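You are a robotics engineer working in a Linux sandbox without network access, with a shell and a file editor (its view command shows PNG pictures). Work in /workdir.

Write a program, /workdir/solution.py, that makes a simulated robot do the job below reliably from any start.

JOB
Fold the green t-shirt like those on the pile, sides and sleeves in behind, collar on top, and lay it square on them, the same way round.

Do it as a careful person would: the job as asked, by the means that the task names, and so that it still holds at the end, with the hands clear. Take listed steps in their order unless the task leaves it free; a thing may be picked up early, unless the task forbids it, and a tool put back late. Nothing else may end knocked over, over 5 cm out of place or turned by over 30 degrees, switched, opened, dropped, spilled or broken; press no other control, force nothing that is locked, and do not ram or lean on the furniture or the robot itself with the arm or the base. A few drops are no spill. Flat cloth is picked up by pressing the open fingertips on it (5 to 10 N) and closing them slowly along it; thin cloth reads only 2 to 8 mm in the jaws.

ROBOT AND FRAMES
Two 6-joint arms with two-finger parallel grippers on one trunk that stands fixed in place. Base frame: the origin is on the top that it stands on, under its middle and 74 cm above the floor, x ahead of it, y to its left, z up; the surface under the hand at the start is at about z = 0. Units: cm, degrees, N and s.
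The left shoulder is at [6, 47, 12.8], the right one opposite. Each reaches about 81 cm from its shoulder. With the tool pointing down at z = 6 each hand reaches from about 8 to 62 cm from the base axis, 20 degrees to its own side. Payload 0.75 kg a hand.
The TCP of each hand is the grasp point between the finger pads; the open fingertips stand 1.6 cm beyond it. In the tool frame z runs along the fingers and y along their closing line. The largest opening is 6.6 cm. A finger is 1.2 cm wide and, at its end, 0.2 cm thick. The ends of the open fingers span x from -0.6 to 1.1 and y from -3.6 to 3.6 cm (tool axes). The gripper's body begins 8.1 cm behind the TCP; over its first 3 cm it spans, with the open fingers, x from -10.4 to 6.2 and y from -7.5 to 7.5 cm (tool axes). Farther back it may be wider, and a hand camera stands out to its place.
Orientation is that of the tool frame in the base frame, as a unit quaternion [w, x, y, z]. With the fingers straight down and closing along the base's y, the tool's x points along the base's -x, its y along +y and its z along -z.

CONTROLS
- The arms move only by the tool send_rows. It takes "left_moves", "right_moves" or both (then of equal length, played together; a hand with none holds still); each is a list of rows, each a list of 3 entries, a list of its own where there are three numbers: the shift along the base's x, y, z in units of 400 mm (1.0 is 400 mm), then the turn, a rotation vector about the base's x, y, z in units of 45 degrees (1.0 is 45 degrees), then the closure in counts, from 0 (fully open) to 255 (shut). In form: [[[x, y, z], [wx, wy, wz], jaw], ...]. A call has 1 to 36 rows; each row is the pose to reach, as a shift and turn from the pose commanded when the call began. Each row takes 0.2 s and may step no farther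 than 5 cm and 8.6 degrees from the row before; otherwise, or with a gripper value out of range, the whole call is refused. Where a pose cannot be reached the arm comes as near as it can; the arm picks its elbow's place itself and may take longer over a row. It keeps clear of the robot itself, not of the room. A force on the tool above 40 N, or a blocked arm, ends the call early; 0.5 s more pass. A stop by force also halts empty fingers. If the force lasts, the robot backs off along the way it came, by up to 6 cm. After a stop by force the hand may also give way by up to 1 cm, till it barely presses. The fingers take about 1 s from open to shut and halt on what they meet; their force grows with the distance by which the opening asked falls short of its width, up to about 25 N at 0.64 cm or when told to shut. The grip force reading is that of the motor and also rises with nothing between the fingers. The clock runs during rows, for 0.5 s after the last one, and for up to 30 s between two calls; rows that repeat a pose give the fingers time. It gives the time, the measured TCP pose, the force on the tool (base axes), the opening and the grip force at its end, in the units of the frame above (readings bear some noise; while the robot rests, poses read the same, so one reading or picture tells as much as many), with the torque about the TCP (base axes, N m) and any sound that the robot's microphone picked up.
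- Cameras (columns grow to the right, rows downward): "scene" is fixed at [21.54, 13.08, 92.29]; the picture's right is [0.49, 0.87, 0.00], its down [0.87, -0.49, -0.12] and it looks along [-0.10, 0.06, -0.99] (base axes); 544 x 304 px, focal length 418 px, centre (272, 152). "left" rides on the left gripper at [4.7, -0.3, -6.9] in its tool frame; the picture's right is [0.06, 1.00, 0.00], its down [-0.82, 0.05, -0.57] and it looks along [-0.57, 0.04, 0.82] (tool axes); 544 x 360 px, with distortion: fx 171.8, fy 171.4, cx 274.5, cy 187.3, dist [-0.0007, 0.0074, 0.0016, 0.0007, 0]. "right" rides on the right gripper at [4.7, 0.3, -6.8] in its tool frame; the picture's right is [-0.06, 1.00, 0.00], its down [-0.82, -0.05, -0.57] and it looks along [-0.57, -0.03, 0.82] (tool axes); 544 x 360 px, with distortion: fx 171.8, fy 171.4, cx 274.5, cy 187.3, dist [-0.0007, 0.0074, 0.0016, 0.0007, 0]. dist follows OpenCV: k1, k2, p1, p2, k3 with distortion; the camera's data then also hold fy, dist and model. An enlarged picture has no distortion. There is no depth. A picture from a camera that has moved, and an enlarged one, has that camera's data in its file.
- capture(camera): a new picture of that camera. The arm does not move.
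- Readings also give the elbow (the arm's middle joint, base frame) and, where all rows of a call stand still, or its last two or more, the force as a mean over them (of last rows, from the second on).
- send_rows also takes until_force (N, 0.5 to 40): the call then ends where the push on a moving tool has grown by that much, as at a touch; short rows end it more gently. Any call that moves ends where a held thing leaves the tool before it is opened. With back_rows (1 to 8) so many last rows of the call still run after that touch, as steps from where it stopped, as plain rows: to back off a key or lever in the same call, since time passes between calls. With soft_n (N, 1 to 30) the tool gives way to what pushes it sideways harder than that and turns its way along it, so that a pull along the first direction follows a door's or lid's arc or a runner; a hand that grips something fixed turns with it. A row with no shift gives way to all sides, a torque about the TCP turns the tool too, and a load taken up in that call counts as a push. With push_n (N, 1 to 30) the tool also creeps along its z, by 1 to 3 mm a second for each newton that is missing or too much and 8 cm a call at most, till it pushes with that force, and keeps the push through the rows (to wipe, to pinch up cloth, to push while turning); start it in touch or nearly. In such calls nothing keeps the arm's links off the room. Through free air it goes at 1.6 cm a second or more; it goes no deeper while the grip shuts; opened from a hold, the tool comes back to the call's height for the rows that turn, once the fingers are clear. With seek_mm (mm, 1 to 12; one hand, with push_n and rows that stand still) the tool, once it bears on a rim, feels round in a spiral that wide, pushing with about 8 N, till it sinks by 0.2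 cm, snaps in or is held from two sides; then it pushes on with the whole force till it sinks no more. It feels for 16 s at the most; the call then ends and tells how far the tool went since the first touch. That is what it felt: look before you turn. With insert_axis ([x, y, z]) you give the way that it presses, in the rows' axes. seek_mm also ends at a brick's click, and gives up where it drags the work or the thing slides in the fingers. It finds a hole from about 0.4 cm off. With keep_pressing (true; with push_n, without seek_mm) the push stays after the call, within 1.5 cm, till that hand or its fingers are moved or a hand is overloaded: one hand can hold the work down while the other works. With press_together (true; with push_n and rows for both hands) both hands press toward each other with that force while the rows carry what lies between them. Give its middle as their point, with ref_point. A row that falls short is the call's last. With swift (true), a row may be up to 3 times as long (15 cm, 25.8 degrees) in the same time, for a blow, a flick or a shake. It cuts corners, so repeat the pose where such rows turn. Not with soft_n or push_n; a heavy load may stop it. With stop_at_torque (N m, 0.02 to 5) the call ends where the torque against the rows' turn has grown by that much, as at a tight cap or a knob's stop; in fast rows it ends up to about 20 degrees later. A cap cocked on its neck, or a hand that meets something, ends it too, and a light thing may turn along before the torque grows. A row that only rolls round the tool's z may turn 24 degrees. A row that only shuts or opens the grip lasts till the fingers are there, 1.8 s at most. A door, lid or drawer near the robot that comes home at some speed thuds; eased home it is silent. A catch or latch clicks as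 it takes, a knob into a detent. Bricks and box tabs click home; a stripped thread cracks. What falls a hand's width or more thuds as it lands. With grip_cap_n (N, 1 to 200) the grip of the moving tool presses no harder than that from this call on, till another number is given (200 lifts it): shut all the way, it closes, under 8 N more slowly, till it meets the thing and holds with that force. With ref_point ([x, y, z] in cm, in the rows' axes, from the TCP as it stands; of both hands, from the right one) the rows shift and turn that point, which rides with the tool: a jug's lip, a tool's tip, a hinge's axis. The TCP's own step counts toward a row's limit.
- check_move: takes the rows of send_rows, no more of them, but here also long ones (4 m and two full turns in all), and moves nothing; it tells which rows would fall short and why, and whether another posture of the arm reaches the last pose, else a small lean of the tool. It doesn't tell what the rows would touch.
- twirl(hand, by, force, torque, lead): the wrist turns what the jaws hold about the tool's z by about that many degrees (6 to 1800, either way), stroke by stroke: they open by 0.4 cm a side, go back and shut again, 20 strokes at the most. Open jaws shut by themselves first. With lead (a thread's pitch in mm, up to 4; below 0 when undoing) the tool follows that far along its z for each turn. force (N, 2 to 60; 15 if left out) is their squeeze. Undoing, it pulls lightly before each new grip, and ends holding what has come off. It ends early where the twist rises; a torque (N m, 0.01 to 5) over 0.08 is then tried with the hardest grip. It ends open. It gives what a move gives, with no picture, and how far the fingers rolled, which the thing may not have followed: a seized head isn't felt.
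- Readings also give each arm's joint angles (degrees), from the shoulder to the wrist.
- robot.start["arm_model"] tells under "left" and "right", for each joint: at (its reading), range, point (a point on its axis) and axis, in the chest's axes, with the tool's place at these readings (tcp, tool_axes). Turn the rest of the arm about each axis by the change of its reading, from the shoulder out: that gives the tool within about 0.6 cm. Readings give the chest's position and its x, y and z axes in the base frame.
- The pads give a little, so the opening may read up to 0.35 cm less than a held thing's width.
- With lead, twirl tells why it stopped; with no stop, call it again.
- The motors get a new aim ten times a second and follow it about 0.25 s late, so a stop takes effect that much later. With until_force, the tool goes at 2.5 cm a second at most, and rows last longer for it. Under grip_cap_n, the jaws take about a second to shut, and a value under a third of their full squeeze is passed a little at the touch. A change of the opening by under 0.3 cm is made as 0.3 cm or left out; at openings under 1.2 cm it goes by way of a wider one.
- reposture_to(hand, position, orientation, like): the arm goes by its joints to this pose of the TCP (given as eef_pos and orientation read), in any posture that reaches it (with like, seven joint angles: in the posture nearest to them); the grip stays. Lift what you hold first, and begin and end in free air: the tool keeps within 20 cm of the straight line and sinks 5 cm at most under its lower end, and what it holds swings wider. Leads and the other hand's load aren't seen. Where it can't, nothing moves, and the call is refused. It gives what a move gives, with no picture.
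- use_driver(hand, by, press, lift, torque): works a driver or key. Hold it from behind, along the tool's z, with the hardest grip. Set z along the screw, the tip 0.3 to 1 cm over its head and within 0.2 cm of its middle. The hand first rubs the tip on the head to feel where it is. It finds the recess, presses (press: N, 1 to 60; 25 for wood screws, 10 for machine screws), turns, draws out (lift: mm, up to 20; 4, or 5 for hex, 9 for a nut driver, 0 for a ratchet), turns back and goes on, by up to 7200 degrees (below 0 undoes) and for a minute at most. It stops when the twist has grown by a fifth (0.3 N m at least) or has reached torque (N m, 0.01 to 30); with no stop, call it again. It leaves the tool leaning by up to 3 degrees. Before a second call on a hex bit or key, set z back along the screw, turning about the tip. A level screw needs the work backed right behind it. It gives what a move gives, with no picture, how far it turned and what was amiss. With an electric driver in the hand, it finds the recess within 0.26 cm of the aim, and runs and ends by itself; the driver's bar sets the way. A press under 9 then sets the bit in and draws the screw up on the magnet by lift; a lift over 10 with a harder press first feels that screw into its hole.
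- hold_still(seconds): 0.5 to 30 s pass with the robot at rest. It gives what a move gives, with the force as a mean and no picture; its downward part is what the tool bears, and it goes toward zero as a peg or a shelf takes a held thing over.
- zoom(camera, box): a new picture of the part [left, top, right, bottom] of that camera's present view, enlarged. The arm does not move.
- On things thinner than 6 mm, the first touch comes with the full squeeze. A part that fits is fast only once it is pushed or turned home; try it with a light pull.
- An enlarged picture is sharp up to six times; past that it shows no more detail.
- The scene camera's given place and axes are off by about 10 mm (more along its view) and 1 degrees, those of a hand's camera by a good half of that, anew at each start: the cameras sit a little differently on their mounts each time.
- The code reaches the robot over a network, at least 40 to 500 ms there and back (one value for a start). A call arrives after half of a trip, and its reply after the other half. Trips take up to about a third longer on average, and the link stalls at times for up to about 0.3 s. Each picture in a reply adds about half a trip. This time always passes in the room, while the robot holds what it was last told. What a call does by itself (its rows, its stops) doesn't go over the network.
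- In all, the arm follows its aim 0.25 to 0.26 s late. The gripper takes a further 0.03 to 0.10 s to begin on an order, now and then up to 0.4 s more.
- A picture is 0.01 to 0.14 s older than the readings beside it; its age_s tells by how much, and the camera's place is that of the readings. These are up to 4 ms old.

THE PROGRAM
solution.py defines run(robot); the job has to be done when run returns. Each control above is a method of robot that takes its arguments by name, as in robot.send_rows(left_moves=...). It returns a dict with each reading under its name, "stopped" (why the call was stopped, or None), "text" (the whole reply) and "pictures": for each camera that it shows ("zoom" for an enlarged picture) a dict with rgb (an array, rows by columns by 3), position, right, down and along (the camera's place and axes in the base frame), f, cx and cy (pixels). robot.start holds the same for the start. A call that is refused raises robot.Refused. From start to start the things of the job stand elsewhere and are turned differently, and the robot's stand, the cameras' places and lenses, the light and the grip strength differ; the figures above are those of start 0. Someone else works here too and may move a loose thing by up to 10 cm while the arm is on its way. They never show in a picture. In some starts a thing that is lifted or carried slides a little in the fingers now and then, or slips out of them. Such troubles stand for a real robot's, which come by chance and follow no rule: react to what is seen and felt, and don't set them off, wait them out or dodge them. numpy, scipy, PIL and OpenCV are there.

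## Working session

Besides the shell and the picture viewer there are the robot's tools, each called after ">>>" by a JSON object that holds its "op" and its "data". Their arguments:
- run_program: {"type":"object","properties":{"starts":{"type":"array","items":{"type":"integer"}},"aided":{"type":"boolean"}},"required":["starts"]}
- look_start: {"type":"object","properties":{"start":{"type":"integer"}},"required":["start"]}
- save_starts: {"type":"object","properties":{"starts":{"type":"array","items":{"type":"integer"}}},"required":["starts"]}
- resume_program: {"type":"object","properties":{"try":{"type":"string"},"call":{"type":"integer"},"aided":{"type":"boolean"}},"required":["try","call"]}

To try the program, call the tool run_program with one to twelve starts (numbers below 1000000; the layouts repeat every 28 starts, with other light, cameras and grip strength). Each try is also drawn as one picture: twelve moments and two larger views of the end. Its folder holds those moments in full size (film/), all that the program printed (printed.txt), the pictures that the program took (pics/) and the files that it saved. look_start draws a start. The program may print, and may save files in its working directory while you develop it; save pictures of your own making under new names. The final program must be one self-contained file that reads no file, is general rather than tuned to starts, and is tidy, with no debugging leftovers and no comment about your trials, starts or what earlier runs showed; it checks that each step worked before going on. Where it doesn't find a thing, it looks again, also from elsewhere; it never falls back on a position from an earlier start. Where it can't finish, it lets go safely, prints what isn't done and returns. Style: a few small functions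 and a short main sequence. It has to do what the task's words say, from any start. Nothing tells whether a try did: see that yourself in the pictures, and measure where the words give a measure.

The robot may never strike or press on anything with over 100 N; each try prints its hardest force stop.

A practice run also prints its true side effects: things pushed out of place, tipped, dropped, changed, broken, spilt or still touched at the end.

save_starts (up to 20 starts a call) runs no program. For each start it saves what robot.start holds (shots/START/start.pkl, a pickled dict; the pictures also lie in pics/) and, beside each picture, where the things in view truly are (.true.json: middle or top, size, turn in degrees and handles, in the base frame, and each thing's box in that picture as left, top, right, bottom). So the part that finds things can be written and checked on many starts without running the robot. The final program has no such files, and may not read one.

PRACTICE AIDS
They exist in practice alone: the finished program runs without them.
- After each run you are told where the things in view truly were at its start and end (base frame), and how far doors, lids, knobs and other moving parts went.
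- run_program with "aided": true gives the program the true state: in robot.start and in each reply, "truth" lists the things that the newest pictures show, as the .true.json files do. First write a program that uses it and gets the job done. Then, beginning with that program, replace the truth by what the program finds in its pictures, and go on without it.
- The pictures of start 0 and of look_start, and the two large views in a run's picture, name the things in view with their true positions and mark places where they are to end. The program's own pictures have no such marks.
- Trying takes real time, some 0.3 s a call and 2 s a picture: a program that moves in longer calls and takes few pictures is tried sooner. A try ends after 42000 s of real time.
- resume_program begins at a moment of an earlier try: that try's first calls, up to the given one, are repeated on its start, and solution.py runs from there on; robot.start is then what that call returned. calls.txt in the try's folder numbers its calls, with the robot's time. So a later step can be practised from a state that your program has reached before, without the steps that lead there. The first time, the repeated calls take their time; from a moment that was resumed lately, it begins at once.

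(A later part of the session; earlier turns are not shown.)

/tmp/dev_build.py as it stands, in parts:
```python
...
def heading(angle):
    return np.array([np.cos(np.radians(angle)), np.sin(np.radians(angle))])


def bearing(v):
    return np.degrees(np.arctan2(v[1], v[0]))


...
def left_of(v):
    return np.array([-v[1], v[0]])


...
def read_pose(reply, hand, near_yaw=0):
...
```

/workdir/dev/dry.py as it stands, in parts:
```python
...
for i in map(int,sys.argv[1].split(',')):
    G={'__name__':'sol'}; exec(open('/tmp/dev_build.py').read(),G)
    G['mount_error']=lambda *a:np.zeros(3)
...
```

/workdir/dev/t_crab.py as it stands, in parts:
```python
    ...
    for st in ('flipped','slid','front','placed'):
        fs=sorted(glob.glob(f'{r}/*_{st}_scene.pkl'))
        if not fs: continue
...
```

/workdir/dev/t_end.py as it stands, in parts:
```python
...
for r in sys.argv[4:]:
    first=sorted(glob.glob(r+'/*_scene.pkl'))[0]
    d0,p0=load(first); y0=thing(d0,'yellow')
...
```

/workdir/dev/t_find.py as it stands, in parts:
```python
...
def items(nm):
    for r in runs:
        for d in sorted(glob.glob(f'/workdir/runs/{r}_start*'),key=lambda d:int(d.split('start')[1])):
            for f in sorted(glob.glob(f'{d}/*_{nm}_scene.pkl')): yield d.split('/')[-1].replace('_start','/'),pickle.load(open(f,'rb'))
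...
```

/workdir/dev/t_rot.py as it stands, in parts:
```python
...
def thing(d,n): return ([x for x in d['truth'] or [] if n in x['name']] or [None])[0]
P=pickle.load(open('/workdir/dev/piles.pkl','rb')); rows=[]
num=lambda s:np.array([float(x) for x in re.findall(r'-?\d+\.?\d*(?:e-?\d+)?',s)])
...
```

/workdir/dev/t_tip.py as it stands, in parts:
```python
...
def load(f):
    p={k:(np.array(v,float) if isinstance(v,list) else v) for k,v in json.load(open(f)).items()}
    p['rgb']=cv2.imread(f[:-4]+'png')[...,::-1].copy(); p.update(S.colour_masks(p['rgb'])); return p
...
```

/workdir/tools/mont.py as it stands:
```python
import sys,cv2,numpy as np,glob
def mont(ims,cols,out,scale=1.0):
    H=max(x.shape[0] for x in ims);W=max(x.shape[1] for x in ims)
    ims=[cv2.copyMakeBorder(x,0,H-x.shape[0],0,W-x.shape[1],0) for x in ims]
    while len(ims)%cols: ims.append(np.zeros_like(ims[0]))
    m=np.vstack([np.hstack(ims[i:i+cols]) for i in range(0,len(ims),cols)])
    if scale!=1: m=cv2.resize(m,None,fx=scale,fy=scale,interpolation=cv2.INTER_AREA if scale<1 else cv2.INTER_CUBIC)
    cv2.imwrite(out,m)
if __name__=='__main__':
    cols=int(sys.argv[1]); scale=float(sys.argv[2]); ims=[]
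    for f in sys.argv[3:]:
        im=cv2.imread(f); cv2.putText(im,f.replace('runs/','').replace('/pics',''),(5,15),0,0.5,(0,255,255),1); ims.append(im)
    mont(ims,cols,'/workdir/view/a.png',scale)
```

>>> {"op": "run_program", "data": {"starts": [336,337,340,342,345,350,351,353,355,356,358,362], "aided": false}}

```text
start 336: the program ran to its end; ended at 315 s after 171 calls; force stops 0; side effects: none; picture: runs/026_start336/film.png
truly, at the start (base frame, cm): green t-shirt middle [20.1, 0.1, 2.6], its own corners (two of the hem, then the upper outer ends) [[20.4, -5.9, 0.6], [16.9, -1.8, 0.2], [23.6, -0.1, 0.1], [6.3, 4.9, 0.7]], the middle of its top edge [17.9, 5.2, 0.2], 20% lying open; folded yellow t-shirt middle [13.8, -23.4, 3.1], turned -106.0 degrees; folded red t-shirt middle [14.5, -24.6, 1.0], turned -108.0 degrees
truly, at the end (base frame, cm): green t-shirt middle [13.2, -23.6, 5.3], its own corners (two of the hem, then the upper outer ends) [[23.4, -26.3, 5.2], [21.6, -29.1, 5.0], [18.2, -20.7, 5.4], [15.6, -30.7, 5.1]], the middle of its top edge [25.6, -25.7, 4.5], 27% lying open; folded yellow t-shirt middle [13.8, -23.4, 3.1], turned -106.0 degrees; folded red t-shirt middle [14.5, -24.6, 1.0], turned -108.0 degrees
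Laying the shirt out again: the hem does not lie flat
Laying the shirt out again: the hem does not lie flat
Beginning anew: the shirt is not spread out
Laying the shirt out again: the hem does not lie flat
The shirt lies on the pile, folded to 24.8 by 20.0 cm.

start 337: the program ran to its end; ended at 153 s after 93 calls; force stops 0; side effects: none; picture: runs/026_start337/film.png
truly, at the start (base frame, cm): green t-shirt middle [12.4, 19.2, 2.6], its own corners (two of the hem, then the upper outer ends) [[15.8, 14.4, 0.6], [10.7, 15.9, 0.2], [15.4, 20.9, 0.1], [-1.8, 15.9, 0.7]], the middle of its top edge [7.7, 22.3, 0.2], 20% lying open; folded yellow t-shirt middle [6.1, -25.1, 3.1], turned -77.0 degrees; folded red t-shirt middle [7.4, -25.0, 1.0], turned -80.0 degrees
truly, at the end (base frame, cm): green t-shirt middle [4.0, -23.1, 5.2], its own corners (two of the hem, then the upper outer ends) [[12.8, -16.3, 5.1], [14.8, -22.1, 5.3], [7.4, -16.6, 5.6], [9.2, -25.7, 5.1]], the middle of its top edge [15.8, -18.6, 4.3], 28% lying open; folded yellow t-shirt middle [6.1, -25.1, 3.1], turned -77.0 degrees; folded red t-shirt middle [7.4, -25.0, 1.0], turned -80.0 degrees
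The shirt lies on the pile, folded to 24.4 by 20.4 cm.

start 340: the program ran to its end; ended at 209 s after 106 calls; force stops 0; side effects: none; picture: runs/026_start340/film.png
truly, at the start (base frame, cm): green t-shirt middle [17.2, 16.9, 2.6], its own corners (two of the hem, then the upper outer ends) [[20.2, 11.7, 0.6], [15.2, 13.7, 0.2], [20.4, 18.3, 0.1], [2.8, 14.9, 0.7]], the middle of its top edge [12.9, 20.4, 0.2], 20% lying open; folded yellow t-shirt middle [14.2, -25.5, 3.1], turned -104.0 degrees; folded red t-shirt middle [15.0, -26.8, 1.0], turned -107.0 degrees
truly, at the end (base frame, cm): green t-shirt middle [13.6, -25.0, 5.3], its own corners (two of the hem, then the upper outer ends) [[24.7, -23.3, 5.2], [22.4, -29.0, 5.6], [18.3, -20.7, 5.6], [18.7, -30.1, 5.1]], the middle of its top edge [25.2, -28.8, 4.4], 27% lying open; folded yellow t-shirt middle [14.2, -25.5, 3.1], turned -104.0 degrees; folded red t-shirt middle [15.0, -26.8, 1.0], turned -107.0 degrees
The shirt lies on the pile, folded to 24.4 by 20.4 cm.

start 342: the program ran to its end; ended at 149 s after 90 calls; force stops 0; side effects: none; picture: runs/026_start342/film.png
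truly, at the start (base frame, cm): green t-shirt middle [20.8, 15.9, 2.6], its own corners (two of the hem, then the upper outer ends) [[20.9, 10.0, 0.6], [17.5, 14.2, 0.2], [24.3, 15.6, 0.1], [7.2, 21.2, 0.7]], the middle of its top edge [18.7, 21.1, 0.2], 21% lying open; folded yellow t-shirt middle [16.4, -23.8, 3.1], turned -106.0 degrees
truly, at the end (base frame, cm): green t-shirt middle [14.1, -24.6, 5.2], its own corners (two of the hem, then the upper outer ends) [[26.2, -22.7, 5.3], [21.4, -33.5, 4.6], [20.7, -23.3, 5.2], [17.2, -29.0, 4.7]], the middle of its top edge [25.8, -29.0, 4.3], 30% lying open; folded yellow t-shirt middle [16.3, -23.8, 3.1], turned -105.0 degrees; folded red t-shirt middle [17.1, -25.0, 1.0], turned -108.0 degrees
The shirt lies on the pile, folded to 24.6 by 21.6 cm.

start 345: the program ran to its end; ended at 170 s after 90 calls; force stops 0; side effects: none; picture: runs/026_start345/film.png
truly, at the start (base frame, cm): green t-shirt middle [15.3, 11.5, 2.6], its own corners (two of the hem, then the upper outer ends) [[15.1, 5.5, 0.6], [12.0, 9.9, 0.2], [18.8, 11.0, 0.1], [2.0, 17.4, 0.7]], the middle of its top edge [13.5, 16.7, 0.2], 21% lying open; folded yellow t-shirt middle [11.1, -21.7, 3.1], turned -109.0 degrees
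truly, at the end (base frame, cm): green t-shirt middle [10.4, -21.8, 5.3], its own corners (two of the hem, then the upper outer ends) [[19.1, -20.8, 5.1], [17.7, -30.9, 4.9], [17.5, -22.1, 5.3], [15.5, -25.3, 4.7]], the middle of its top edge [23.3, -26.5, 4.3], 32% lying open; folded yellow t-shirt middle [11.1, -21.7, 3.1], turned -109.0 degrees; folded red t-shirt middle [11.7, -22.7, 1.0], turned -112.0 degrees
The shirt lies on the pile, folded to 25.9 by 22.5 cm.

start 350: the program ran to its end; ended at 149 s after 91 calls; force stops 0; side effects: none; picture: runs/026_start350/film.png
truly, at the start (base frame, cm): green t-shirt middle [23.1, 14.1, 2.6], its own corners (two of the hem, then the upper outer ends) [[23.2, 8.2, 0.6], [19.8, 12.4, 0.2], [26.6, 13.8, 0.1], [9.5, 19.4, 0.7]], the middle of its top edge [21.0, 19.3, 0.2], 20% lying open; folded yellow t-shirt middle [21.9, -15.9, 3.1], turned -119.0 degrees; folded red t-shirt middle [22.4, -16.6, 1.0], turned -122.0 degrees
truly, at the end (base frame, cm): green t-shirt middle [20.2, -15.9, 5.2], its own corners (two of the hem, then the upper outer ends) [[33.8, -15.1, 5.3], [25.5, -26.1, 5.2], [26.1, -18.9, 5.0], [22.8, -21.2, 4.7]], the middle of its top edge [31.1, -20.8, 4.7], 31% lying open; folded yellow t-shirt middle [21.9, -15.9, 3.1], turned -119.0 degrees; folded red t-shirt middle [22.4, -16.6, 1.0], turned -122.0 degrees
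The shirt lies on the pile, folded to 24.0 by 23.1 cm.

start 351: the program ran to its end; ended at 230 s after 121 calls; force stops 0; side effects: none; picture: runs/026_start351/film.png
truly, at the start (base frame, cm): green t-shirt middle [22.4, 19.1, 2.6], its own corners (two of the hem, then the upper outer ends) [[22.3, 13.1, 0.6], [19.1, 17.4, 0.2], [25.9, 18.7, 0.1], [9.0, 24.8, 0.7]], the middle of its top edge [20.5, 24.3, 0.2], 21% lying open; folded yellow t-shirt middle [19.0, -22.7, 3.1], turned -94.0 degrees; folded red t-shirt middle [19.9, -24.0, 1.0], turned -97.0 degrees
truly, at the end (base frame, cm): green t-shirt middle [16.2, -23.0, 5.6], its own corners (two of the hem, then the upper outer ends) [[27.4, -23.3, 4.9], [21.4, -22.9, 5.0], [22.8, -22.2, 7.1], [21.1, -26.9, 6.2]], the middle of its top edge [26.7, -25.0, 4.7], 27% lying open; folded yellow t-shirt middle [19.0, -22.7, 3.1], turned -94.0 degrees; folded red t-shirt middle [19.9, -24.0, 1.0], turned -97.0 degrees
The shirt lies on the pile, folded to 23.2 by 21.3 cm.

start 353: the program ran to its end; ended at 147 s after 89 calls; force stops 0; side effects: none; picture: runs/026_start353/film.png
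truly, at the start (base frame, cm): green t-shirt middle [19.2, 15.3, 2.6], its own corners (two of the hem, then the upper outer ends) [[21.7, 9.9, 0.6], [16.9, 12.3, 0.2], [22.5, 16.4, 0.1], [4.6, 14.6, 0.7]], the middle of its top edge [15.2, 19.2, 0.2], 20% lying open; folded yellow t-shirt middle [18.6, -25.5, 3.1], turned -95.0 degrees; folded red t-shirt middle [19.5, -26.8, 1.0], turned -97.0 degrees
truly, at the end (base frame, cm): green t-shirt middle [17.6, -24.3, 5.7], its own corners (two of the hem, then the upper outer ends) [[30.0, -21.9, 4.6], [23.1, -21.8, 5.3], [24.1, -24.4, 5.9], [21.0, -31.1, 4.2]], the middle of its top edge [29.7, -25.0, 4.3], 28% lying open; folded yellow t-shirt middle [18.6, -25.5, 3.1], turned -95.0 degrees; folded red t-shirt middle [19.5, -26.8, 1.0], turned -97.0 degrees
The shirt lies on the pile, folded to 23.7 by 20.9 cm.

start 355: the program ran to its end; ended at 205 s after 105 calls; force stops 0; side effects: none; picture: runs/026_start355/film.png
truly, at the start (base frame, cm): green t-shirt middle [12.6, 13.9, 2.6], its own corners (two of the hem, then the upper outer ends) [[14.1, 8.1, 0.6], [9.8, 11.3, 0.2], [16.0, 14.4, 0.1], [-1.9, 15.7, 0.7]], the middle of its top edge [9.3, 18.4, 0.2], 20% lying open; folded yellow t-shirt middle [13.0, -20.8, 3.1], turned -99.0 degrees; folded red t-shirt middle [13.8, -22.4, 1.0], turned -102.0 degrees
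truly, at the end (base frame, cm): green t-shirt middle [12.3, -21.1, 5.5], its own corners (two of the hem, then the upper outer ends) [[22.0, -17.9, 5.7], [19.8, -24.5, 5.8], [17.9, -18.1, 5.7], [17.7, -25.6, 6.2]], the middle of its top edge [24.7, -23.3, 4.2], 28% lying open; folded yellow t-shirt middle [12.9, -20.8, 3.1], turned -99.0 degrees; folded red t-shirt middle [13.8, -22.4, 1.0], turned -102.0 degrees
The shirt lies on the pile, folded to 24.7 by 20.3 cm.

start 356: the program ran to its end; ended at 163 s after 89 calls; force stops 0; side effects: none; picture: runs/026_start356/film.png
truly, at the start (base frame, cm): green t-shirt middle [17.6, 14.8, 2.6], its own corners (two of the hem, then the upper outer ends) [[18.3, 8.9, 0.6], [14.5, 12.7, 0.2], [21.1, 14.9, 0.1], [3.5, 18.6, 0.7]], the middle of its top edge [15.0, 19.7, 0.2], 20% lying open; folded yellow t-shirt middle [16.5, -22.0, 3.1], turned -99.0 degrees; folded red t-shirt middle [17.3, -23.6, 1.0], turned -102.0 degrees
truly, at the end (base frame, cm): green t-shirt middle [15.5, -22.1, 5.4], its own corners (two of the hem, then the upper outer ends) [[25.1, -21.5, 4.8], [24.7, -24.7, 5.6], [21.1, -20.7, 5.6], [18.5, -27.9, 5.2]], the middle of its top edge [28.1, -23.8, 4.2], 29% lying open; folded red t-shirt middle [17.3, -23.6, 1.0], turned -102.0 degrees; folded yellow t-shirt middle [16.1, -21.9, 3.1], turned -98.0 degrees
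The shirt lies on the pile, folded to 24.7 by 20.8 cm.

start 358: the program ran to its end; ended at 157 s after 88 calls; force stops 0; side effects: none; picture: runs/026_start358/film.png
truly, at the start (base frame, cm): green t-shirt middle [17.1, 15.3, 2.6], its own corners (two of the hem, then the upper outer ends) [[19.0, 9.6, 0.6], [14.5, 12.6, 0.2], [20.5, 16.1, 0.1], [2.5, 16.2, 0.7]], the middle of its top edge [13.6, 19.6, 0.2], 21% lying open; folded yellow t-shirt middle [4.8, -24.3, 3.1], turned -90.0 degrees; folded red t-shirt middle [5.8, -25.1, 1.0], turned -92.0 degrees
truly, at the end (base frame, cm): green t-shirt middle [4.0, -23.8, 5.2], its own corners (two of the hem, then the upper outer ends) [[14.6, -17.6, 5.1], [14.2, -27.3, 5.1], [9.7, -20.0, 5.3], [10.0, -27.9, 5.2]], the middle of its top edge [16.5, -25.2, 4.3], 29% lying open
The shirt lies on the pile, folded to 24.2 by 22.5 cm.

start 362: the program ran to its end; ended at 183 s after 97 calls; force stops 0; side effects: none; picture: runs/026_start362/film.png
truly, at the start (base frame, cm): green t-shirt middle [18.4, 14.8, 2.6], its own corners (two of the hem, then the upper outer ends) [[19.0, 8.9, 0.6], [15.3, 12.8, 0.2], [21.9, 14.8, 0.1], [4.4, 19.0, 0.7]], the middle of its top edge [15.9, 19.8, 0.2], 21% lying open; folded yellow t-shirt middle [17.2, -23.2, 3.1], turned -106.0 degrees; folded red t-shirt middle [17.9, -24.4, 1.0], turned -109.0 degrees
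truly, at the end (base frame, cm): green t-shirt middle [15.9, -22.6, 5.5], its own corners (two of the hem, then the upper outer ends) [[24.0, -24.2, 4.9], [25.1, -26.0, 4.6], [21.1, -20.0, 6.3], [19.5, -26.0, 5.2]], the middle of its top edge [28.2, -29.3, 4.8], 30% lying open; folded yellow t-shirt middle [17.2, -23.2, 3.1], turned -106.0 degrees; folded red t-shirt middle [17.9, -24.4, 1.0], turned -109.0 degrees
The shirt lies on the pile, folded to 23.9 by 21.6 cm.
```

```bash
cd /workdir; cmp solution.py runs/026_start336/solution.py && echo same; python3 dev/t_final.py view/e26.png 026 336,337,340,342,345,350,351,353,355,356,358,362; python3 dev/t_strips.py view/strips.png runs/026_start*; ls -d runs/025* 2>/dev/null
```

```text
same
336 L 0 pile 23.8x20.9 shirt 24.9x20.2 turn  -1 out 0.7 | beyond edges: front  0.8 back  0.0  shoulders L -0.2 R  0.5  rear L -0.5 R -0.5
337 L 1 pile 20.6x20.9 shirt 20.3x20.1 turn  -9 out 2.2 | beyond edges: front -0.3 back -4.3  shoulders L  3.7 R -3.2  rear L -4.3 R -2.9
340 L 4 pile 24.0x21.3 shirt 24.5x20.5 turn   1 out 0.9 | beyond edges: front -0.2 back  0.4  shoulders L  0.9 R -0.5  rear L -0.6 R -1.4
342 L 6 pile 23.2x20.4 shirt 24.8x21.7 turn  -8 out 0.6 | beyond edges: front -0.4 back  1.8  shoulders L -1.4 R  2.6  rear L  0.4 R  1.2
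345 L 9 pile 23.7x20.9 shirt 26.1x22.6 turn  -1 out 0.9 | beyond edges: front  1.6 back  0.4  shoulders L  1.1 R  1.8  rear L  0.1 R  0.3
350 L14 pile 23.8x20.8 shirt 24.3x23.2 turn  -1 out 1.1 | beyond edges: front -0.8 back  0.8  shoulders L  1.2 R  2.6  rear L -0.0 R  0.8
351 L15 pile 23.7x21.2 shirt 23.4x21.4 turn  -1 out 0.6 | beyond edges: front -2.2 back  1.6  shoulders L -0.3 R -0.2  rear L -0.8 R  0.2
353 L17 pile 23.6x21.1 shirt 23.8x21.1 turn  -1 out 1.1 | beyond edges: front  0.3 back -0.5  shoulders L  0.5 R  0.6  rear L  0.1 R -0.6
355 L19 pile 23.6x20.5 shirt 24.8x20.3 turn   2 out 0.8 | beyond edges: front  0.4 back  0.4  shoulders L  0.3 R  0.7  rear L -1.1 R  0.1
356 L20 pile 23.8x20.8 shirt 24.8x21.0 turn  -1 out 0.4 | beyond edges: front  0.3 back  0.3  shoulders L -0.4 R  0.6  rear L -0.2 R  0.1
358 L22 pile 23.1x20.8 shirt 24.4x22.6 turn  -4 out 0.7 | beyond edges: front  0.1 back  0.7  shoulders L  1.6 R  1.0  rear L  1.3 R -1.1
026_start336 4 len 48.3 w 17.8 | collar end p85 23.7 centre 22.7  hem -23.5 print aside 0.7
026_start337 4 len 48.8 w 19.5 | collar end p85 24.3 centre 23.3  hem -23.5 print aside -0.6
026_start340 4 len 49.3 w 19.4 | collar end p85 24.4 centre 23.4  hem -23.8 print aside -0.3
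026_start342 4 len 46.9 w 20.2 | collar end p85 23.8 centre 22.8  hem -22.4 print aside -1.0
026_start345 4 len 48.2 w 19.7 | collar end p85 24.8 centre 23.9  hem -22.5 print aside -0.6
026_start350 4 len 48.5 w 20.8 | collar end p85 24.0 centre 23.1  hem -23.3 print aside 0.2
026_start351 5 len 46.2 w 19.5 | collar end p85 23.7 centre 22.8  hem -21.7 print aside -0.2
026_start353 4 len 48.5 w 19.9 | collar end p85 24.0 centre 23.0  hem -23.9 print aside 0.8
026_start355 4 len 49.1 w 19.6 | collar end p85 25.0 centre 23.8  hem -22.7 print aside -0.5
026_start356 4 len 47.7 w 19.4 | collar end p85 24.0 centre 23.1  hem -22.7 print aside 0.2
026_start358 4 len 47.5 w 18.8 | collar end p85 24.0 centre 23.1  hem -22.8 print aside -0.7
026_start362 4 len 48.6 w 20.1 | collar end p85 24.5 centre 24.2  hem -23.0 print aside -1.2Traceback (most recent call last):
  File "/workdir/dev/t_final.py", line 19, in <module>
    pile=best[1]; p=load(fs[-1]); v=S.View(p,'shirt',5.0); up=pile.up; lf=S.left_of(up)
         ~~~~^^^
TypeError: 'NoneType' object is not subscriptable
```

View /workdir/view/e26.png

```text
The path /workdir/view/e26.png does not exist. Please provide a valid path.
```

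```bash
cd /workdir; python3 dev/t_final.py view/e26.png 026 336,337,340,342,345,350,351,353,355,356,358 >/dev/null; for s in 337 362; do ls runs/026_start$s/pics | grep png | tr '\n' ' '; echo; done
python3 - <<'EOF'
import numpy as np
D={336:((13.8,-23.4),-106,(13.2,-23.6),(25.6,-25.7)),337:((6.1,-25.1),-77,(4.0,-23.1),(15.8,-18.6)),340:((14.2,-25.5),-104,(13.6,-25.0),(25.2,-28.8)),
342:((16.3,-23.8),-105,(14.1,-24.6),(25.8,-29.0)),345:((11.1,-21.7),-109,(10.4,-21.8),(23.3,-26.5)),350:((21.9,-15.9),-119,(20.2,-15.9),(31.1,-20.8)),
351:((19.0,-22.7),-94,(16.2,-23.0),(26.7,-25.0)),353:((18.6,-25.5),-95,(17.6,-24.3),(29.7,-25.0)),355:((12.9,-20.8),-99,(12.3,-21.1),(24.7,-23.3)),
356:((16.1,-21.9),-98,(15.5,-22.1),(28.1,-23.8)),358:((4.8,-24.3),-90,(4.0,-23.8),(16.5,-25.2)),362:((17.2,-23.2),-106,(15.9,-22.6),(28.2,-29.3))}
for s,(c,y,m,n) in D.items():
    a=np.radians(y+90); R=np.array([[np.cos(a),np.sin(a)],[-np.sin(a),np.cos(a)]])
    print(s,'middle',(R@np.subtract(m,c)).round(1),'neck',(R@np.subtract(n,c)).round(1))
EOF
```

```text
000_left.png 000_right.png 000_scene.png 002_left.png 003_right.png 004_scene.png 006_right.png 009_scene.png 012_left.png 015_left.png 025_scene.png 028_right.png 032_right.png 041_scene.png 044_left.png 048_left.png 060_scene.png 061_scene.png 062_scene.png 064_right.png 068_left.png 069_right.png 073_scene.png 077_left.png 078_right.png 082_left.png 083_right.png 097_scene.png 100_scene.png 109_scene.png 111_right.png 
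000_left.png 000_right.png 000_scene.png 002_left.png 003_right.png 004_scene.png 006_right.png 009_scene.png 012_left.png 016_left.png 026_scene.png 029_right.png 033_right.png 043_scene.png 046_left.png 050_left.png 062_scene.png 063_scene.png 064_scene.png 066_right.png 070_left.png 071_right.png 075_scene.png 079_left.png 080_right.png 085_left.png 086_right.png 103_scene.png 107_scene.png 116_scene.png 118_right.png 
336 middle [-0.5 -0.4] neck [12.  1.]
337 middle [-1.6  2.4] neck [10.9  4.2]
340 middle [-0.7  0.3] neck [11.5 -0.5]
342 middle [-1.9 -1.3] neck [10.5 -2.6]
345 middle [-0.6 -0.3] neck [13.1 -0.6]
350 middle [-1.5 -0.8] neck [10.4  0.2]
351 middle [-2.8 -0.5] neck [ 7.8 -1.8]
353 middle [-1.1  1.1] neck [11.   1.5]
355 middle [-0.5 -0.4] neck [12.  -0.6]
356 middle [-0.6 -0.3] neck [12.1 -0.2]
358 middle [-0.8  0.5] neck [11.7 -0.9]
362 middle [-1.4  0.2] neck [12.3 -2.8]
```

View /workdir/view/e26.png

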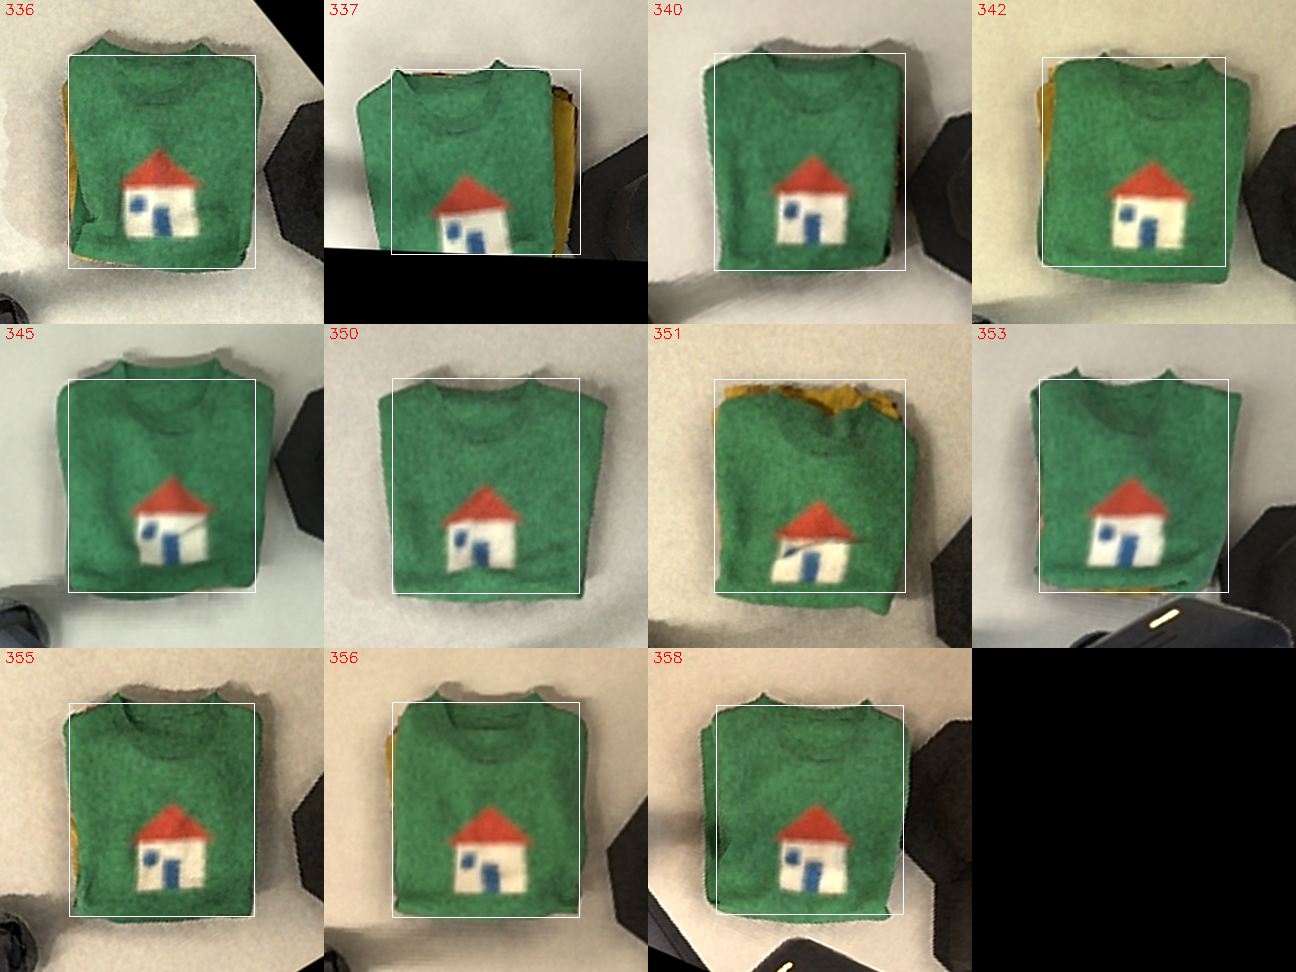

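```bash
cd /workdir; ls -l --time-style=full-iso runs/026_*/calls.txt runs/026_start336/solution.py | cut -c30-; K=7 H=22 python3 dev/t_end.py view/p.png 6 placed runs/021_* runs/022_* 2>&1 | cut -c1-170 | tail -30
```

```text
6 1970-01-01 00:00:00.000000000 +0000 runs/026_start336/calls.txt
4 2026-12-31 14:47:47.108697707 +0000 runs/026_start336/solution.py
7 1970-01-01 00:00:00.000000000 +0000 runs/026_start337/calls.txt
7 1970-01-01 00:00:00.000000000 +0000 runs/026_start340/calls.txt
6 1970-01-01 00:00:00.000000000 +0000 runs/026_start342/calls.txt
7 1970-01-01 00:00:00.000000000 +0000 runs/026_start345/calls.txt
6 1970-01-01 00:00:00.000000000 +0000 runs/026_start350/calls.txt
9 1970-01-01 00:00:00.000000000 +0000 runs/026_start351/calls.txt
4 1970-01-01 00:00:00.000000000 +0000 runs/026_start353/calls.txt
5 1970-01-01 00:00:00.000000000 +0000 runs/026_start355/calls.txt
2 1970-01-01 00:00:00.000000000 +0000 runs/026_start356/calls.txt
9 1970-01-01 00:00:00.000000000 +0000 runs/026_start358/calls.txt
1 1970-01-01 00:00:00.000000000 +0000 runs/026_start362/calls.txt
021/105 placed corners [[-11.1, 8.9], [-11.5, -8.7], [10.7, -10.5], [9.4, 12.0]] neck [11.4  0.6] top 9.1 pile moved [0. 0.] 0.0
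021/119 placed corners [[-10.4, 10.2], [-11.4, -9.4], [11.1, -10.7], [10.4, 10.5]] neck [12.   0.4] top 9.3 pile moved [0. 0.] 0.0
021/51 placed corners [[11.8, 9.4], [-9.8, 8.8], [-9.4, -9.6], [13.1, -12.2]] neck [13.  -1.7] top 9.3 pile moved [-1.2 -0.4] -3.0
021/54 placed corners [[-10.6, 10.3], [-10.4, -8.9], [11.7, -8.3], [10.6, 11.8]] neck [11.7  2.7] top 8.4 pile moved [0. 0.] 0.0
021/60 placed corners [[-11.2, 8.8], [-9.8, -8.0], [10.4, -11.2], [10.7, 10.1]] neck [11.7 -1.8] top 9.0 pile moved [-0.1  0. ] -1.0
021/67 placed corners [[10.4, 10.1], [-10.8, 9.6], [-11.0, -9.5], [10.3, -12.8]] neck [12.3 -0.8] top 8.8 pile moved [0. 0.] 0.0
021/73 placed corners [[-10.4, 10.2], [-10.6, -9.5], [10.1, -10.5], [9.7, 12.5]] neck [11.7  2.4] top 7.7 pile moved [-0.1  0. ] 0.0
021/81 placed corners [[-9.9, 11.3], [-10.1, -11.1], [8.8, -13.2], [10.4, 11.8]] neck [11.5  0.4] top 8.3 pile moved [0. 0.] 0.0
021/83 placed corners [[9.5, 11.0], [-10.8, 10.1], [-10.6, -9.5], [11.1, -10.7]] neck [11.3 -0.1] top 9.0 pile moved [0. 0.] 0.0
021/92 placed corners [[-10.2, 10.6], [-11.8, -9.5], [10.6, -10.1], [11.2, 10.4]] neck [13.4 -0.3] top 9.8 pile moved [0. 0.] 0.0
021/94 placed corners [[-10.5, 9.6], [-11.0, -9.2], [7.4, -12.6], [11.6, 9.2]] neck [11.4 -2. ] top 9.0 pile moved [0. 0.] 0.0
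021/98 placed corners [[1.6, 2.6], [7.4, -11.9], [21.6, -8.2], [15.3, 15.8]] neck [21.5  4.8] top 9.3 pile moved [-6.7  4.1] -22.0
022/109 placed corners [[-10.9, 10.5], [-10.5, -9.9], [7.7, -13.0], [10.0, 10.9]] neck [10.8  0.5] top 8.1 pile moved [0. 0.] 0.0
022/122 placed corners [[-10.0, 10.1], [-11.9, -8.0], [10.2, -11.2], [11.3, 9.8]] neck [12.3 -0.7] top 8.9 pile moved [0. 0.] 0.0
022/126 placed corners [[-11.5, 9.6], [-10.0, -9.6], [10.0, -11.8], [9.9, 10.6]] neck [11.3 -1.6] top 9.7 pile moved [0. 0.] 0.0
022/154 placed corners [[-10.5, 9.1], [-9.6, -9.8], [11.5, -10.7], [11.1, 11.2]] neck [12.7  1.2] top 9.2 pile moved [-4.4  3.6] -13.0
022/52 placed corners [[11.0, 7.9], [-10.2, 9.6], [-10.2, -9.0], [9.0, -12.7]] neck [11.3 -2.8] top 10.7 pile moved [0. 0.] 0.0
022/56 placed corners [[-10.0, 9.5], [-10.4, -9.3], [10.3, -10.9], [10.3, 10.4]] neck [11.8  0.2] top 9.1 pile moved [0. 0.] 0.0
022/57 placed corners [[9.5, 11.5], [-10.4, 9.4], [-10.3, -8.0], [9.8, -10.5]] neck [11.3  0.2] top 10.1 pile moved [-0.3 -0.2] 0.0
022/61 placed corners [[9.1, 8.6], [-12.1, 9.2], [-12.5, -9.4], [7.4, -12.4]] neck [ 9.2 -0.2] top 9.0 pile moved [0. 0.] 0.0
022/78 placed corners [[-8.7, 10.4], [-10.6, -7.8], [9.9, -12.3], [11.9, 9.7]] neck [12.4 -2.5] top 10.5 pile moved [0. 0.] 0.0
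022/79 placed corners [[11.3, 9.5], [-9.5, 9.7], [-10.4, -8.6], [12.1, -11.5]] neck [12.3 -1.6] top 9.7 pile moved [-0.4 -0.2] -1.0
022/82 placed corners [[-10.1, 10.1], [-10.0, -10.2], [11.8, -10.4], [11.2, 11.0]] neck [12.7  1.2] top 8.6 pile moved [-0.8  0.2] -1.0
022/95 placed corners [[10.6, 8.8], [-11.0, 9.3], [-11.0, -9.5], [10.6, -11.5]] neck [12.  -0.3] top 8.7 pile moved [0. 0.] 0.0
```

View /workdir/view/p.png

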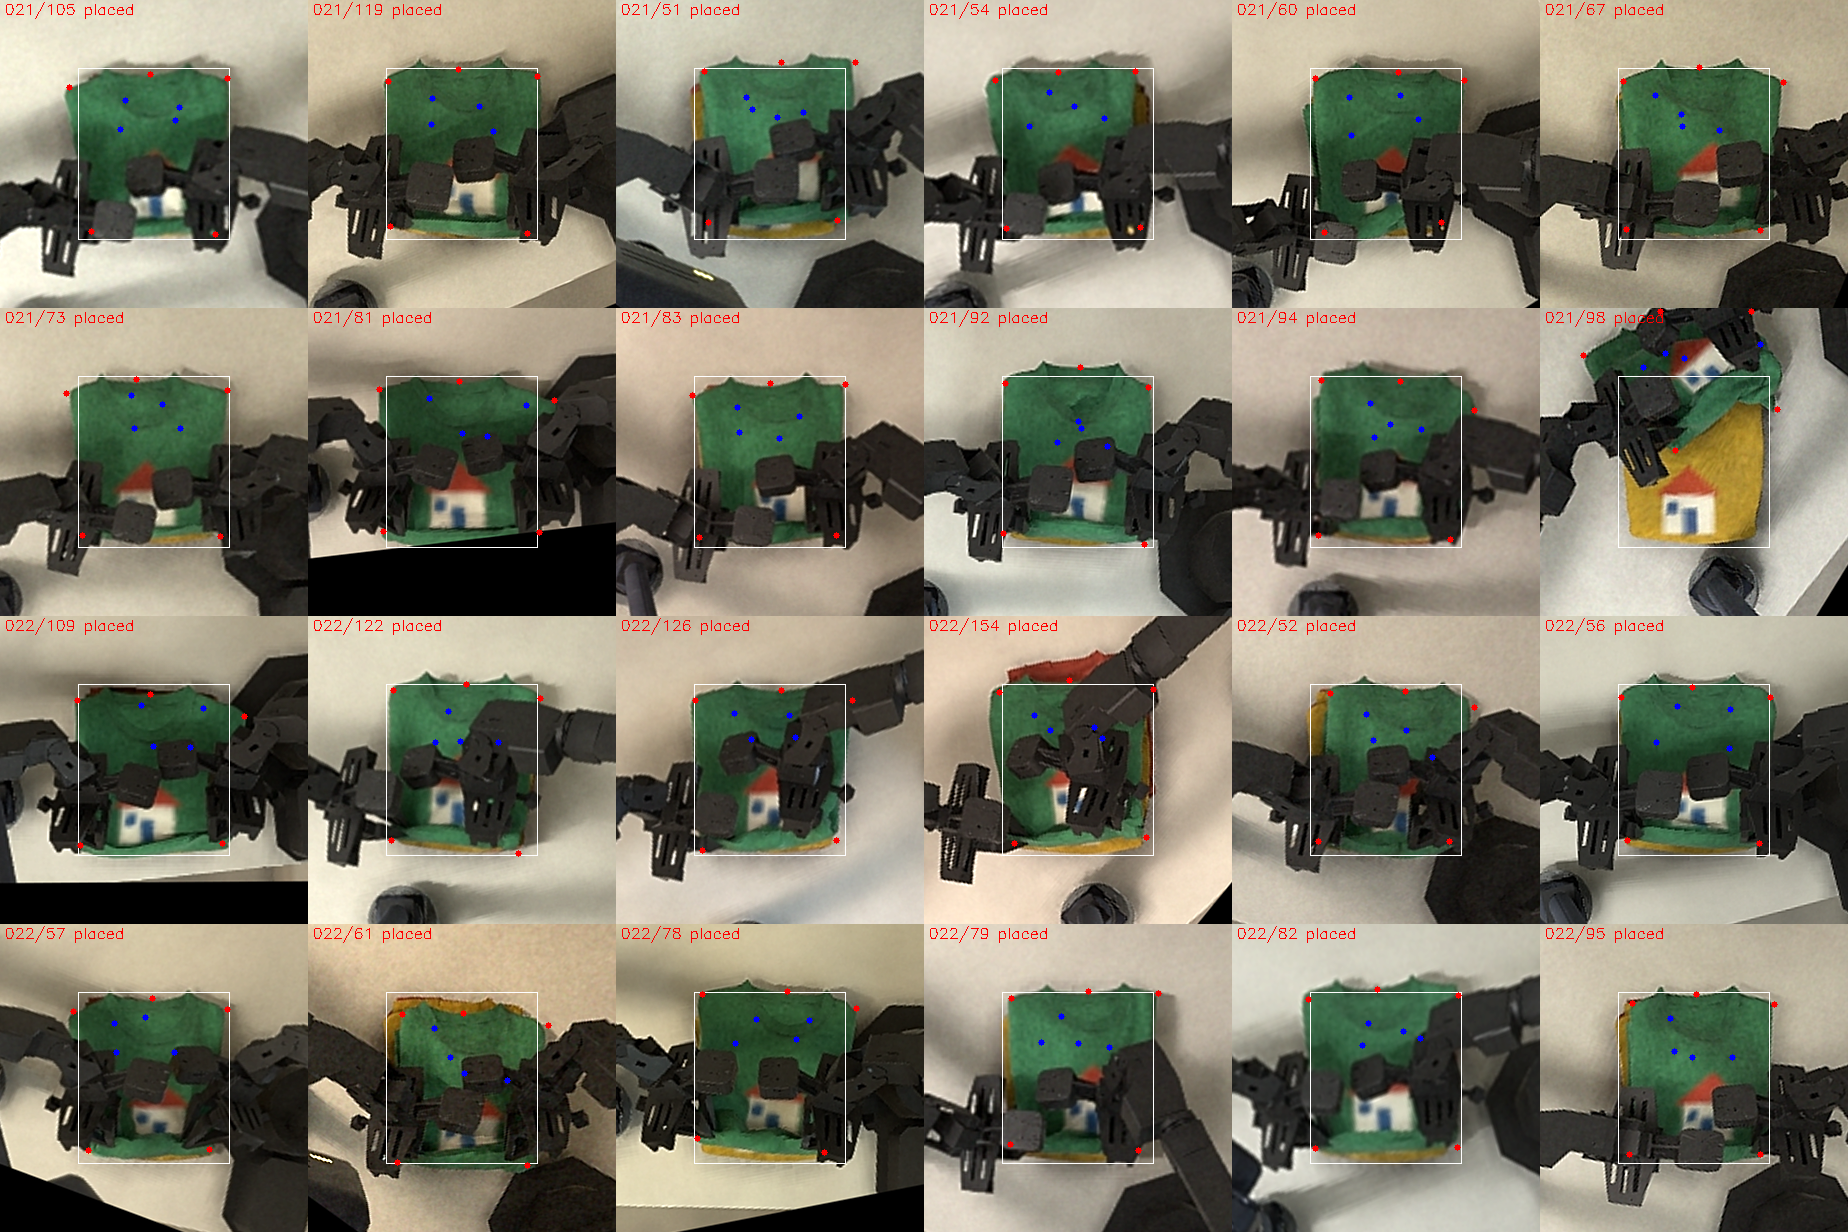

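```bash
cd /workdir; cat > dev/t_last.py <<'EOF'
import sys,pickle,glob,numpy as np,importlib.util
spec=importlib.util.spec_from_file_location('s','/tmp/dev_build.py'); S=importlib.util.module_from_spec(spec); spec.loader.exec_module(S)
def thing(d,n): return ([x for x in d['truth'] or [] if n in x['name']] or [None])[0]
P=pickle.load(open('/workdir/dev/piles.pkl','rb'))
for r in sys.argv[1:]:
    s=int(r.split('start')[-1]); y=thing(pickle.load(open(sorted(glob.glob(r+'/*_scene.pkl'))[0],'rb')),'yellow') or P.get(s%28)
    if not y: continue
    c=np.array(y['centre'][:2]); up=S.heading(y['yaw']+90); lf=S.left_of(up)
    loc=lambda q:np.array([(np.array(q[:2])-c)@up,(np.array(q[:2])-c)@lf])
    line='%-8s'%r[5:].replace('_start','/')
    for st in ('front','edge','ride','placed'):
        fs=sorted(glob.glob(f'{r}/*_{st}_scene.pkl'))
        if not fs: continue
        d=pickle.load(open(fs[-1],'rb')); g=thing(d,'green')
        if not g: line+=' | -'; continue
        L,R=[S.read_pose(d['reading'],h)[:3] for h in S.HANDS]; m=(loc(L)+loc(R))/2; a=S.bearing(loc(L)-loc(R))-90; n=loc(g['neck'])
        line+=' | h %5.1f %4.1f a %3.0f z %2.0f n %4.1f %4.1f z%3.1f'%(*m,a,(L[2]+R[2])/2,*n,g['neck'][2])
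    print(line)
EOF
python3 dev/t_last.py runs/020_* runs/021_* runs/022_*
```

```text
020/29   | h  18.3  2.9 a  -2 z 12 n 32.6  5.3 z0.2 | h   7.3  2.7 a  -1 z 16 n 21.4  2.3 z0.2 | h  -2.1  2.5 a  -4 z 16 n 12.9  2.0 z1.5 | h  -9.8  2.5 a  -2 z  7 n 11.5  1.9 z4.2
020/32   | h  17.8  1.9 a   4 z 13 n 31.6  0.8 z0.2 | h   7.1  1.7 a   4 z 16 n 21.0 -2.4 z0.2 | h  -2.7  1.7 a   4 z 16 n 13.0 -1.9 z1.7 | h -10.2  2.0 a   4 z  7 n 10.6 -0.4 z4.3
020/39   | h  16.5  0.9 a   2 z 14 n 30.3  2.2 z0.2 | h   5.9  0.9 a   1 z 16 n 20.9 -0.4 z0.2 | h  -3.7  1.4 a   3 z 16 n 13.5  0.1 z2.0 | h -11.0  1.7 a   0 z  7 n 11.4  0.5 z4.3
020/45   | h  15.6 -0.6 a   2 z 11 n 32.3  6.3 z0.2 | h   5.4 -0.5 a   3 z 16 n 22.6  0.7 z0.2 | h  -4.3 -0.1 a   2 z 16 n 13.5  2.4 z0.6 | h -11.9  0.1 a   2 z  7 n 10.8  3.0 z4.3
020/55   | h  18.0  2.2 a   5 z 12 n 32.9  4.4 z0.4 | h   7.3  1.7 a   2 z 15 n 22.0  1.6 z0.4 | h  -2.5  1.3 a   4 z 15 n 13.2  1.6 z1.4 | h  -9.9  1.0 a   1 z  7 n 11.4  1.7 z4.5
020/59   | h  16.2  1.5 a   0 z 13 n 29.2  5.3 z0.2 | h   5.2  1.2 a   0 z 16 n 21.5  0.8 z0.2 | h  -4.3  0.9 a  -0 z 16 n 13.1 -0.1 z2.2 | h -11.8  1.0 a   1 z  7 n 10.7  1.1 z4.3
020/64   | h  17.1 -0.2 a   5 z 11 n 32.1  4.4 z0.2 | h   6.8 -0.7 a   3 z 16 n 20.3 -0.2 z0.2 | h  -3.1 -0.5 a   5 z 16 n 13.2 -0.6 z2.0 | h -10.6 -0.3 a   3 z  7 n 10.4 -1.1 z4.3
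020/70   | h  17.0  1.5 a   4 z 14 n 29.6  3.1 z0.2 | h   6.4  0.8 a   0 z 16 n 20.3 -3.8 z0.2 | h  -3.4  1.5 a   2 z 16 n 13.3 -3.2 z2.4 | h -10.7  2.0 a   1 z  7 n 10.9 -1.1 z4.3
020/77   | h  16.4  2.1 a   1 z 12 n 28.9  6.4 z0.2 | h   5.9  2.0 a   1 z 16 n 20.2  1.2 z0.2 | h  -4.2  1.9 a   5 z 16 n 13.1  1.2 z2.7 | h -11.5  2.0 a   3 z  7 n 10.5  1.2 z4.3
020/91   | h  14.8 -0.2 a   4 z 12 n 31.5  3.0 z0.2 | h   5.5 -1.6 a  -6 z 16 n 21.6 -2.7 z0.2 | h  -3.9 -0.3 a  -7 z 15 n 14.0 -2.1 z1.6 | h -11.4  0.8 a  -6 z  7 n 10.2 -1.0 z4.3
021/105  | h  16.7  1.3 a   1 z 13 n 31.6  3.3 z0.2 | h   6.2  1.3 a   0 z 16 n 20.8  1.2 z0.2 | h  -3.0  1.4 a  -0 z 16 n 13.0  0.6 z2.4 | h -10.7  1.3 a   1 z  7 n 11.4  0.6 z4.3
021/119  | h  16.7 -0.5 a   1 z 13 n 32.3  2.8 z0.2 | h   6.1 -0.2 a  -1 z 15 n 22.0 -0.9 z0.2 | h  -3.1 -0.3 a  -0 z 16 n 13.3  0.4 z1.5 | h -10.6 -0.1 a  -0 z  7 n 12.0  0.4 z4.2
021/51   | h  18.1  1.6 a   2 z 13 n 32.6 -1.0 z0.2 | h   7.0  1.2 a   6 z 16 n 21.4 -2.5 z0.2 | h  -1.9  0.9 a   4 z 16 n 13.8 -2.7 z0.5 | h  -9.6  0.8 a   1 z  7 n 11.7 -2.1 z2.6
021/54   | h  16.6  0.5 a   3 z 13 n 33.2  4.1 z0.2 | h   6.0  0.5 a   1 z 15 n 22.6  2.1 z0.3 | h  -3.0  0.5 a  -2 z 16 n 13.9  2.5 z1.3 | h -10.6  0.5 a   0 z  7 n 11.7  2.7 z4.2
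021/60   | h  17.4  1.6 a   2 z 13 n 32.4  0.3 z0.2 | h   6.8  1.6 a   3 z 15 n 21.8 -2.6 z0.2 | h  -2.4  1.4 a   1 z 16 n 12.6 -2.4 z2.4 | h  -9.8  1.7 a   1 z  7 n 11.5 -2.1 z4.3
021/67   | h  16.5  0.4 a   2 z 14 n 32.0  2.3 z0.2 | h   6.0 -0.2 a   4 z 16 n 21.5 -1.3 z0.2 | h  -3.1 -0.2 a   4 z 15 n 13.8 -1.2 z0.8 | h -10.5 -0.6 a   2 z  7 n 12.3 -0.8 z4.2
021/73   | h  16.2  0.3 a   4 z 13 n 31.5  4.4 z0.2 | h   5.9  0.1 a   2 z 16 n 21.9  2.6 z0.2 | h  -3.1  0.1 a   4 z 16 n 13.7  3.1 z1.9 | h -10.7 -0.0 a   3 z  7 n 11.6  2.4 z4.1
021/83   | h  17.0  1.9 a  -0 z 13 n 31.1  2.9 z0.2 | h   6.7  1.6 a   2 z 16 n 20.8 -0.7 z0.2 | h  -2.4  1.5 a   1 z 16 n 13.1  0.2 z1.9 | h -10.0  1.2 a  -2 z  7 n 11.3 -0.1 z4.3
021/92   | h  17.1 -0.5 a   5 z 12 n 33.0  3.9 z0.2 | h   6.4 -0.8 a   2 z 16 n 22.5  0.4 z0.2 | h  -2.7 -0.2 a   4 z 16 n 14.2  0.6 z0.3 | h -10.3 -0.4 a   1 z  7 n 13.4 -0.3 z4.0
021/98   | h  16.7  1.3 a   4 z 13 n 31.6  1.3 z0.2 | h   6.2  1.4 a   2 z 16 n 21.1 -1.9 z0.2 | h  -3.0  1.4 a   3 z 16 n 13.7 -2.9 z0.6 | h  -1.5 -6.8 a  17 z  7 n 13.9 -3.3 z0.3
022/126  | h  16.6  1.7 a   4 z 12 n 31.7  2.5 z0.2 | h   6.2  1.7 a   3 z 16 n 21.1 -1.8 z0.2 | h  -3.4  1.4 a   5 z 16 n 12.7 -2.0 z3.2 | h -10.7  1.4 a   3 z  7 n 11.3 -1.6 z4.3
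022/154  | h  16.9  0.9 a   3 z 13 n 32.4  2.9 z0.2 | h   6.2  0.9 a   2 z 16 n 21.6 -1.1 z0.2 | h  -3.2  0.9 a   3 z 16 n 13.8 -1.4 z0.2 | h -14.9  3.3 a  -7 z  7 n  7.1 -0.6 z3.4
022/52   | h  16.7  1.9 a   1 z 13 n 31.1  3.1 z0.2 | h   6.0  1.9 a   4 z 16 n 21.1 -1.4 z0.2 | h  -3.5  1.6 a   3 z 16 n 13.2 -2.2 z1.9 | h -10.9  1.7 a   0 z  7 n 11.3 -2.8 z4.3
022/56   | h  17.3  0.1 a   1 z 13 n 32.1  2.8 z0.2 | h   6.9  0.2 a  -0 z 16 n 21.4  1.1 z0.2 | h  -2.6  0.2 a  -1 z 16 n 13.3  0.4 z2.4 | h -10.2  0.4 a   0 z  7 n 11.8  0.2 z4.2
022/57   | h  18.2  2.9 a  -4 z 13 n 31.4  2.6 z0.2 | h   7.6  2.9 a   3 z 16 n 20.6  1.0 z0.2 | h  -1.8  2.4 a  -4 z 16 n 12.7  0.5 z3.1 | h  -9.5  2.2 a  -3 z  7 n 11.0  0.0 z4.3
022/61   | h  16.2  0.9 a   2 z 13 n 31.4  2.0 z0.2 | h   5.6  0.4 a   4 z 16 n 20.3 -1.5 z0.2 | h  -3.6  0.4 a   3 z 16 n 13.5 -1.3 z2.7 | h -11.4  0.3 a   1 z  7 n  9.2 -0.2 z4.3
022/78   | h  18.7  1.4 a   3 z 13 n 32.7  1.7 z0.2 | h   8.3  1.5 a   2 z 16 n 21.5  0.0 z0.2 | h  -1.6  1.6 a   4 z 16 n 13.1 -1.6 z2.1 | h  -8.8  1.9 a   2 z  7 n 12.4 -2.5 z4.0
022/79   | h  18.2  1.2 a   1 z 13 n 33.2 -0.3 z0.2 | h   7.4  1.0 a   3 z 16 n 21.2 -3.3 z0.2 | h  -2.0  1.1 a   1 z 16 n 13.5 -2.4 z1.3 | h  -9.5  1.1 a  -2 z  7 n 11.9 -1.8 z3.9
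022/82   | h  16.0 -0.5 a   3 z 14 n 31.9  1.9 z0.2 | h   5.8 -0.3 a   0 z 15 n 22.3 -1.0 z0.2 | h  -3.7 -0.2 a  -0 z 16 n 13.1  0.2 z0.9 | h -11.3 -0.1 a   1 z  7 n 11.9  0.9 z3.6
022/95   | h  16.8  0.3 a   3 z 13 n 32.1  2.5 z0.2 | h   6.6 -0.2 a   4 z 16 n 22.5 -0.2 z0.2 | h  -3.1 -0.3 a   2 z 15 n 14.5 -0.9 z1.2 | h -10.6 -0.6 a   2 z  7 n 12.0 -0.3 z4.3
```

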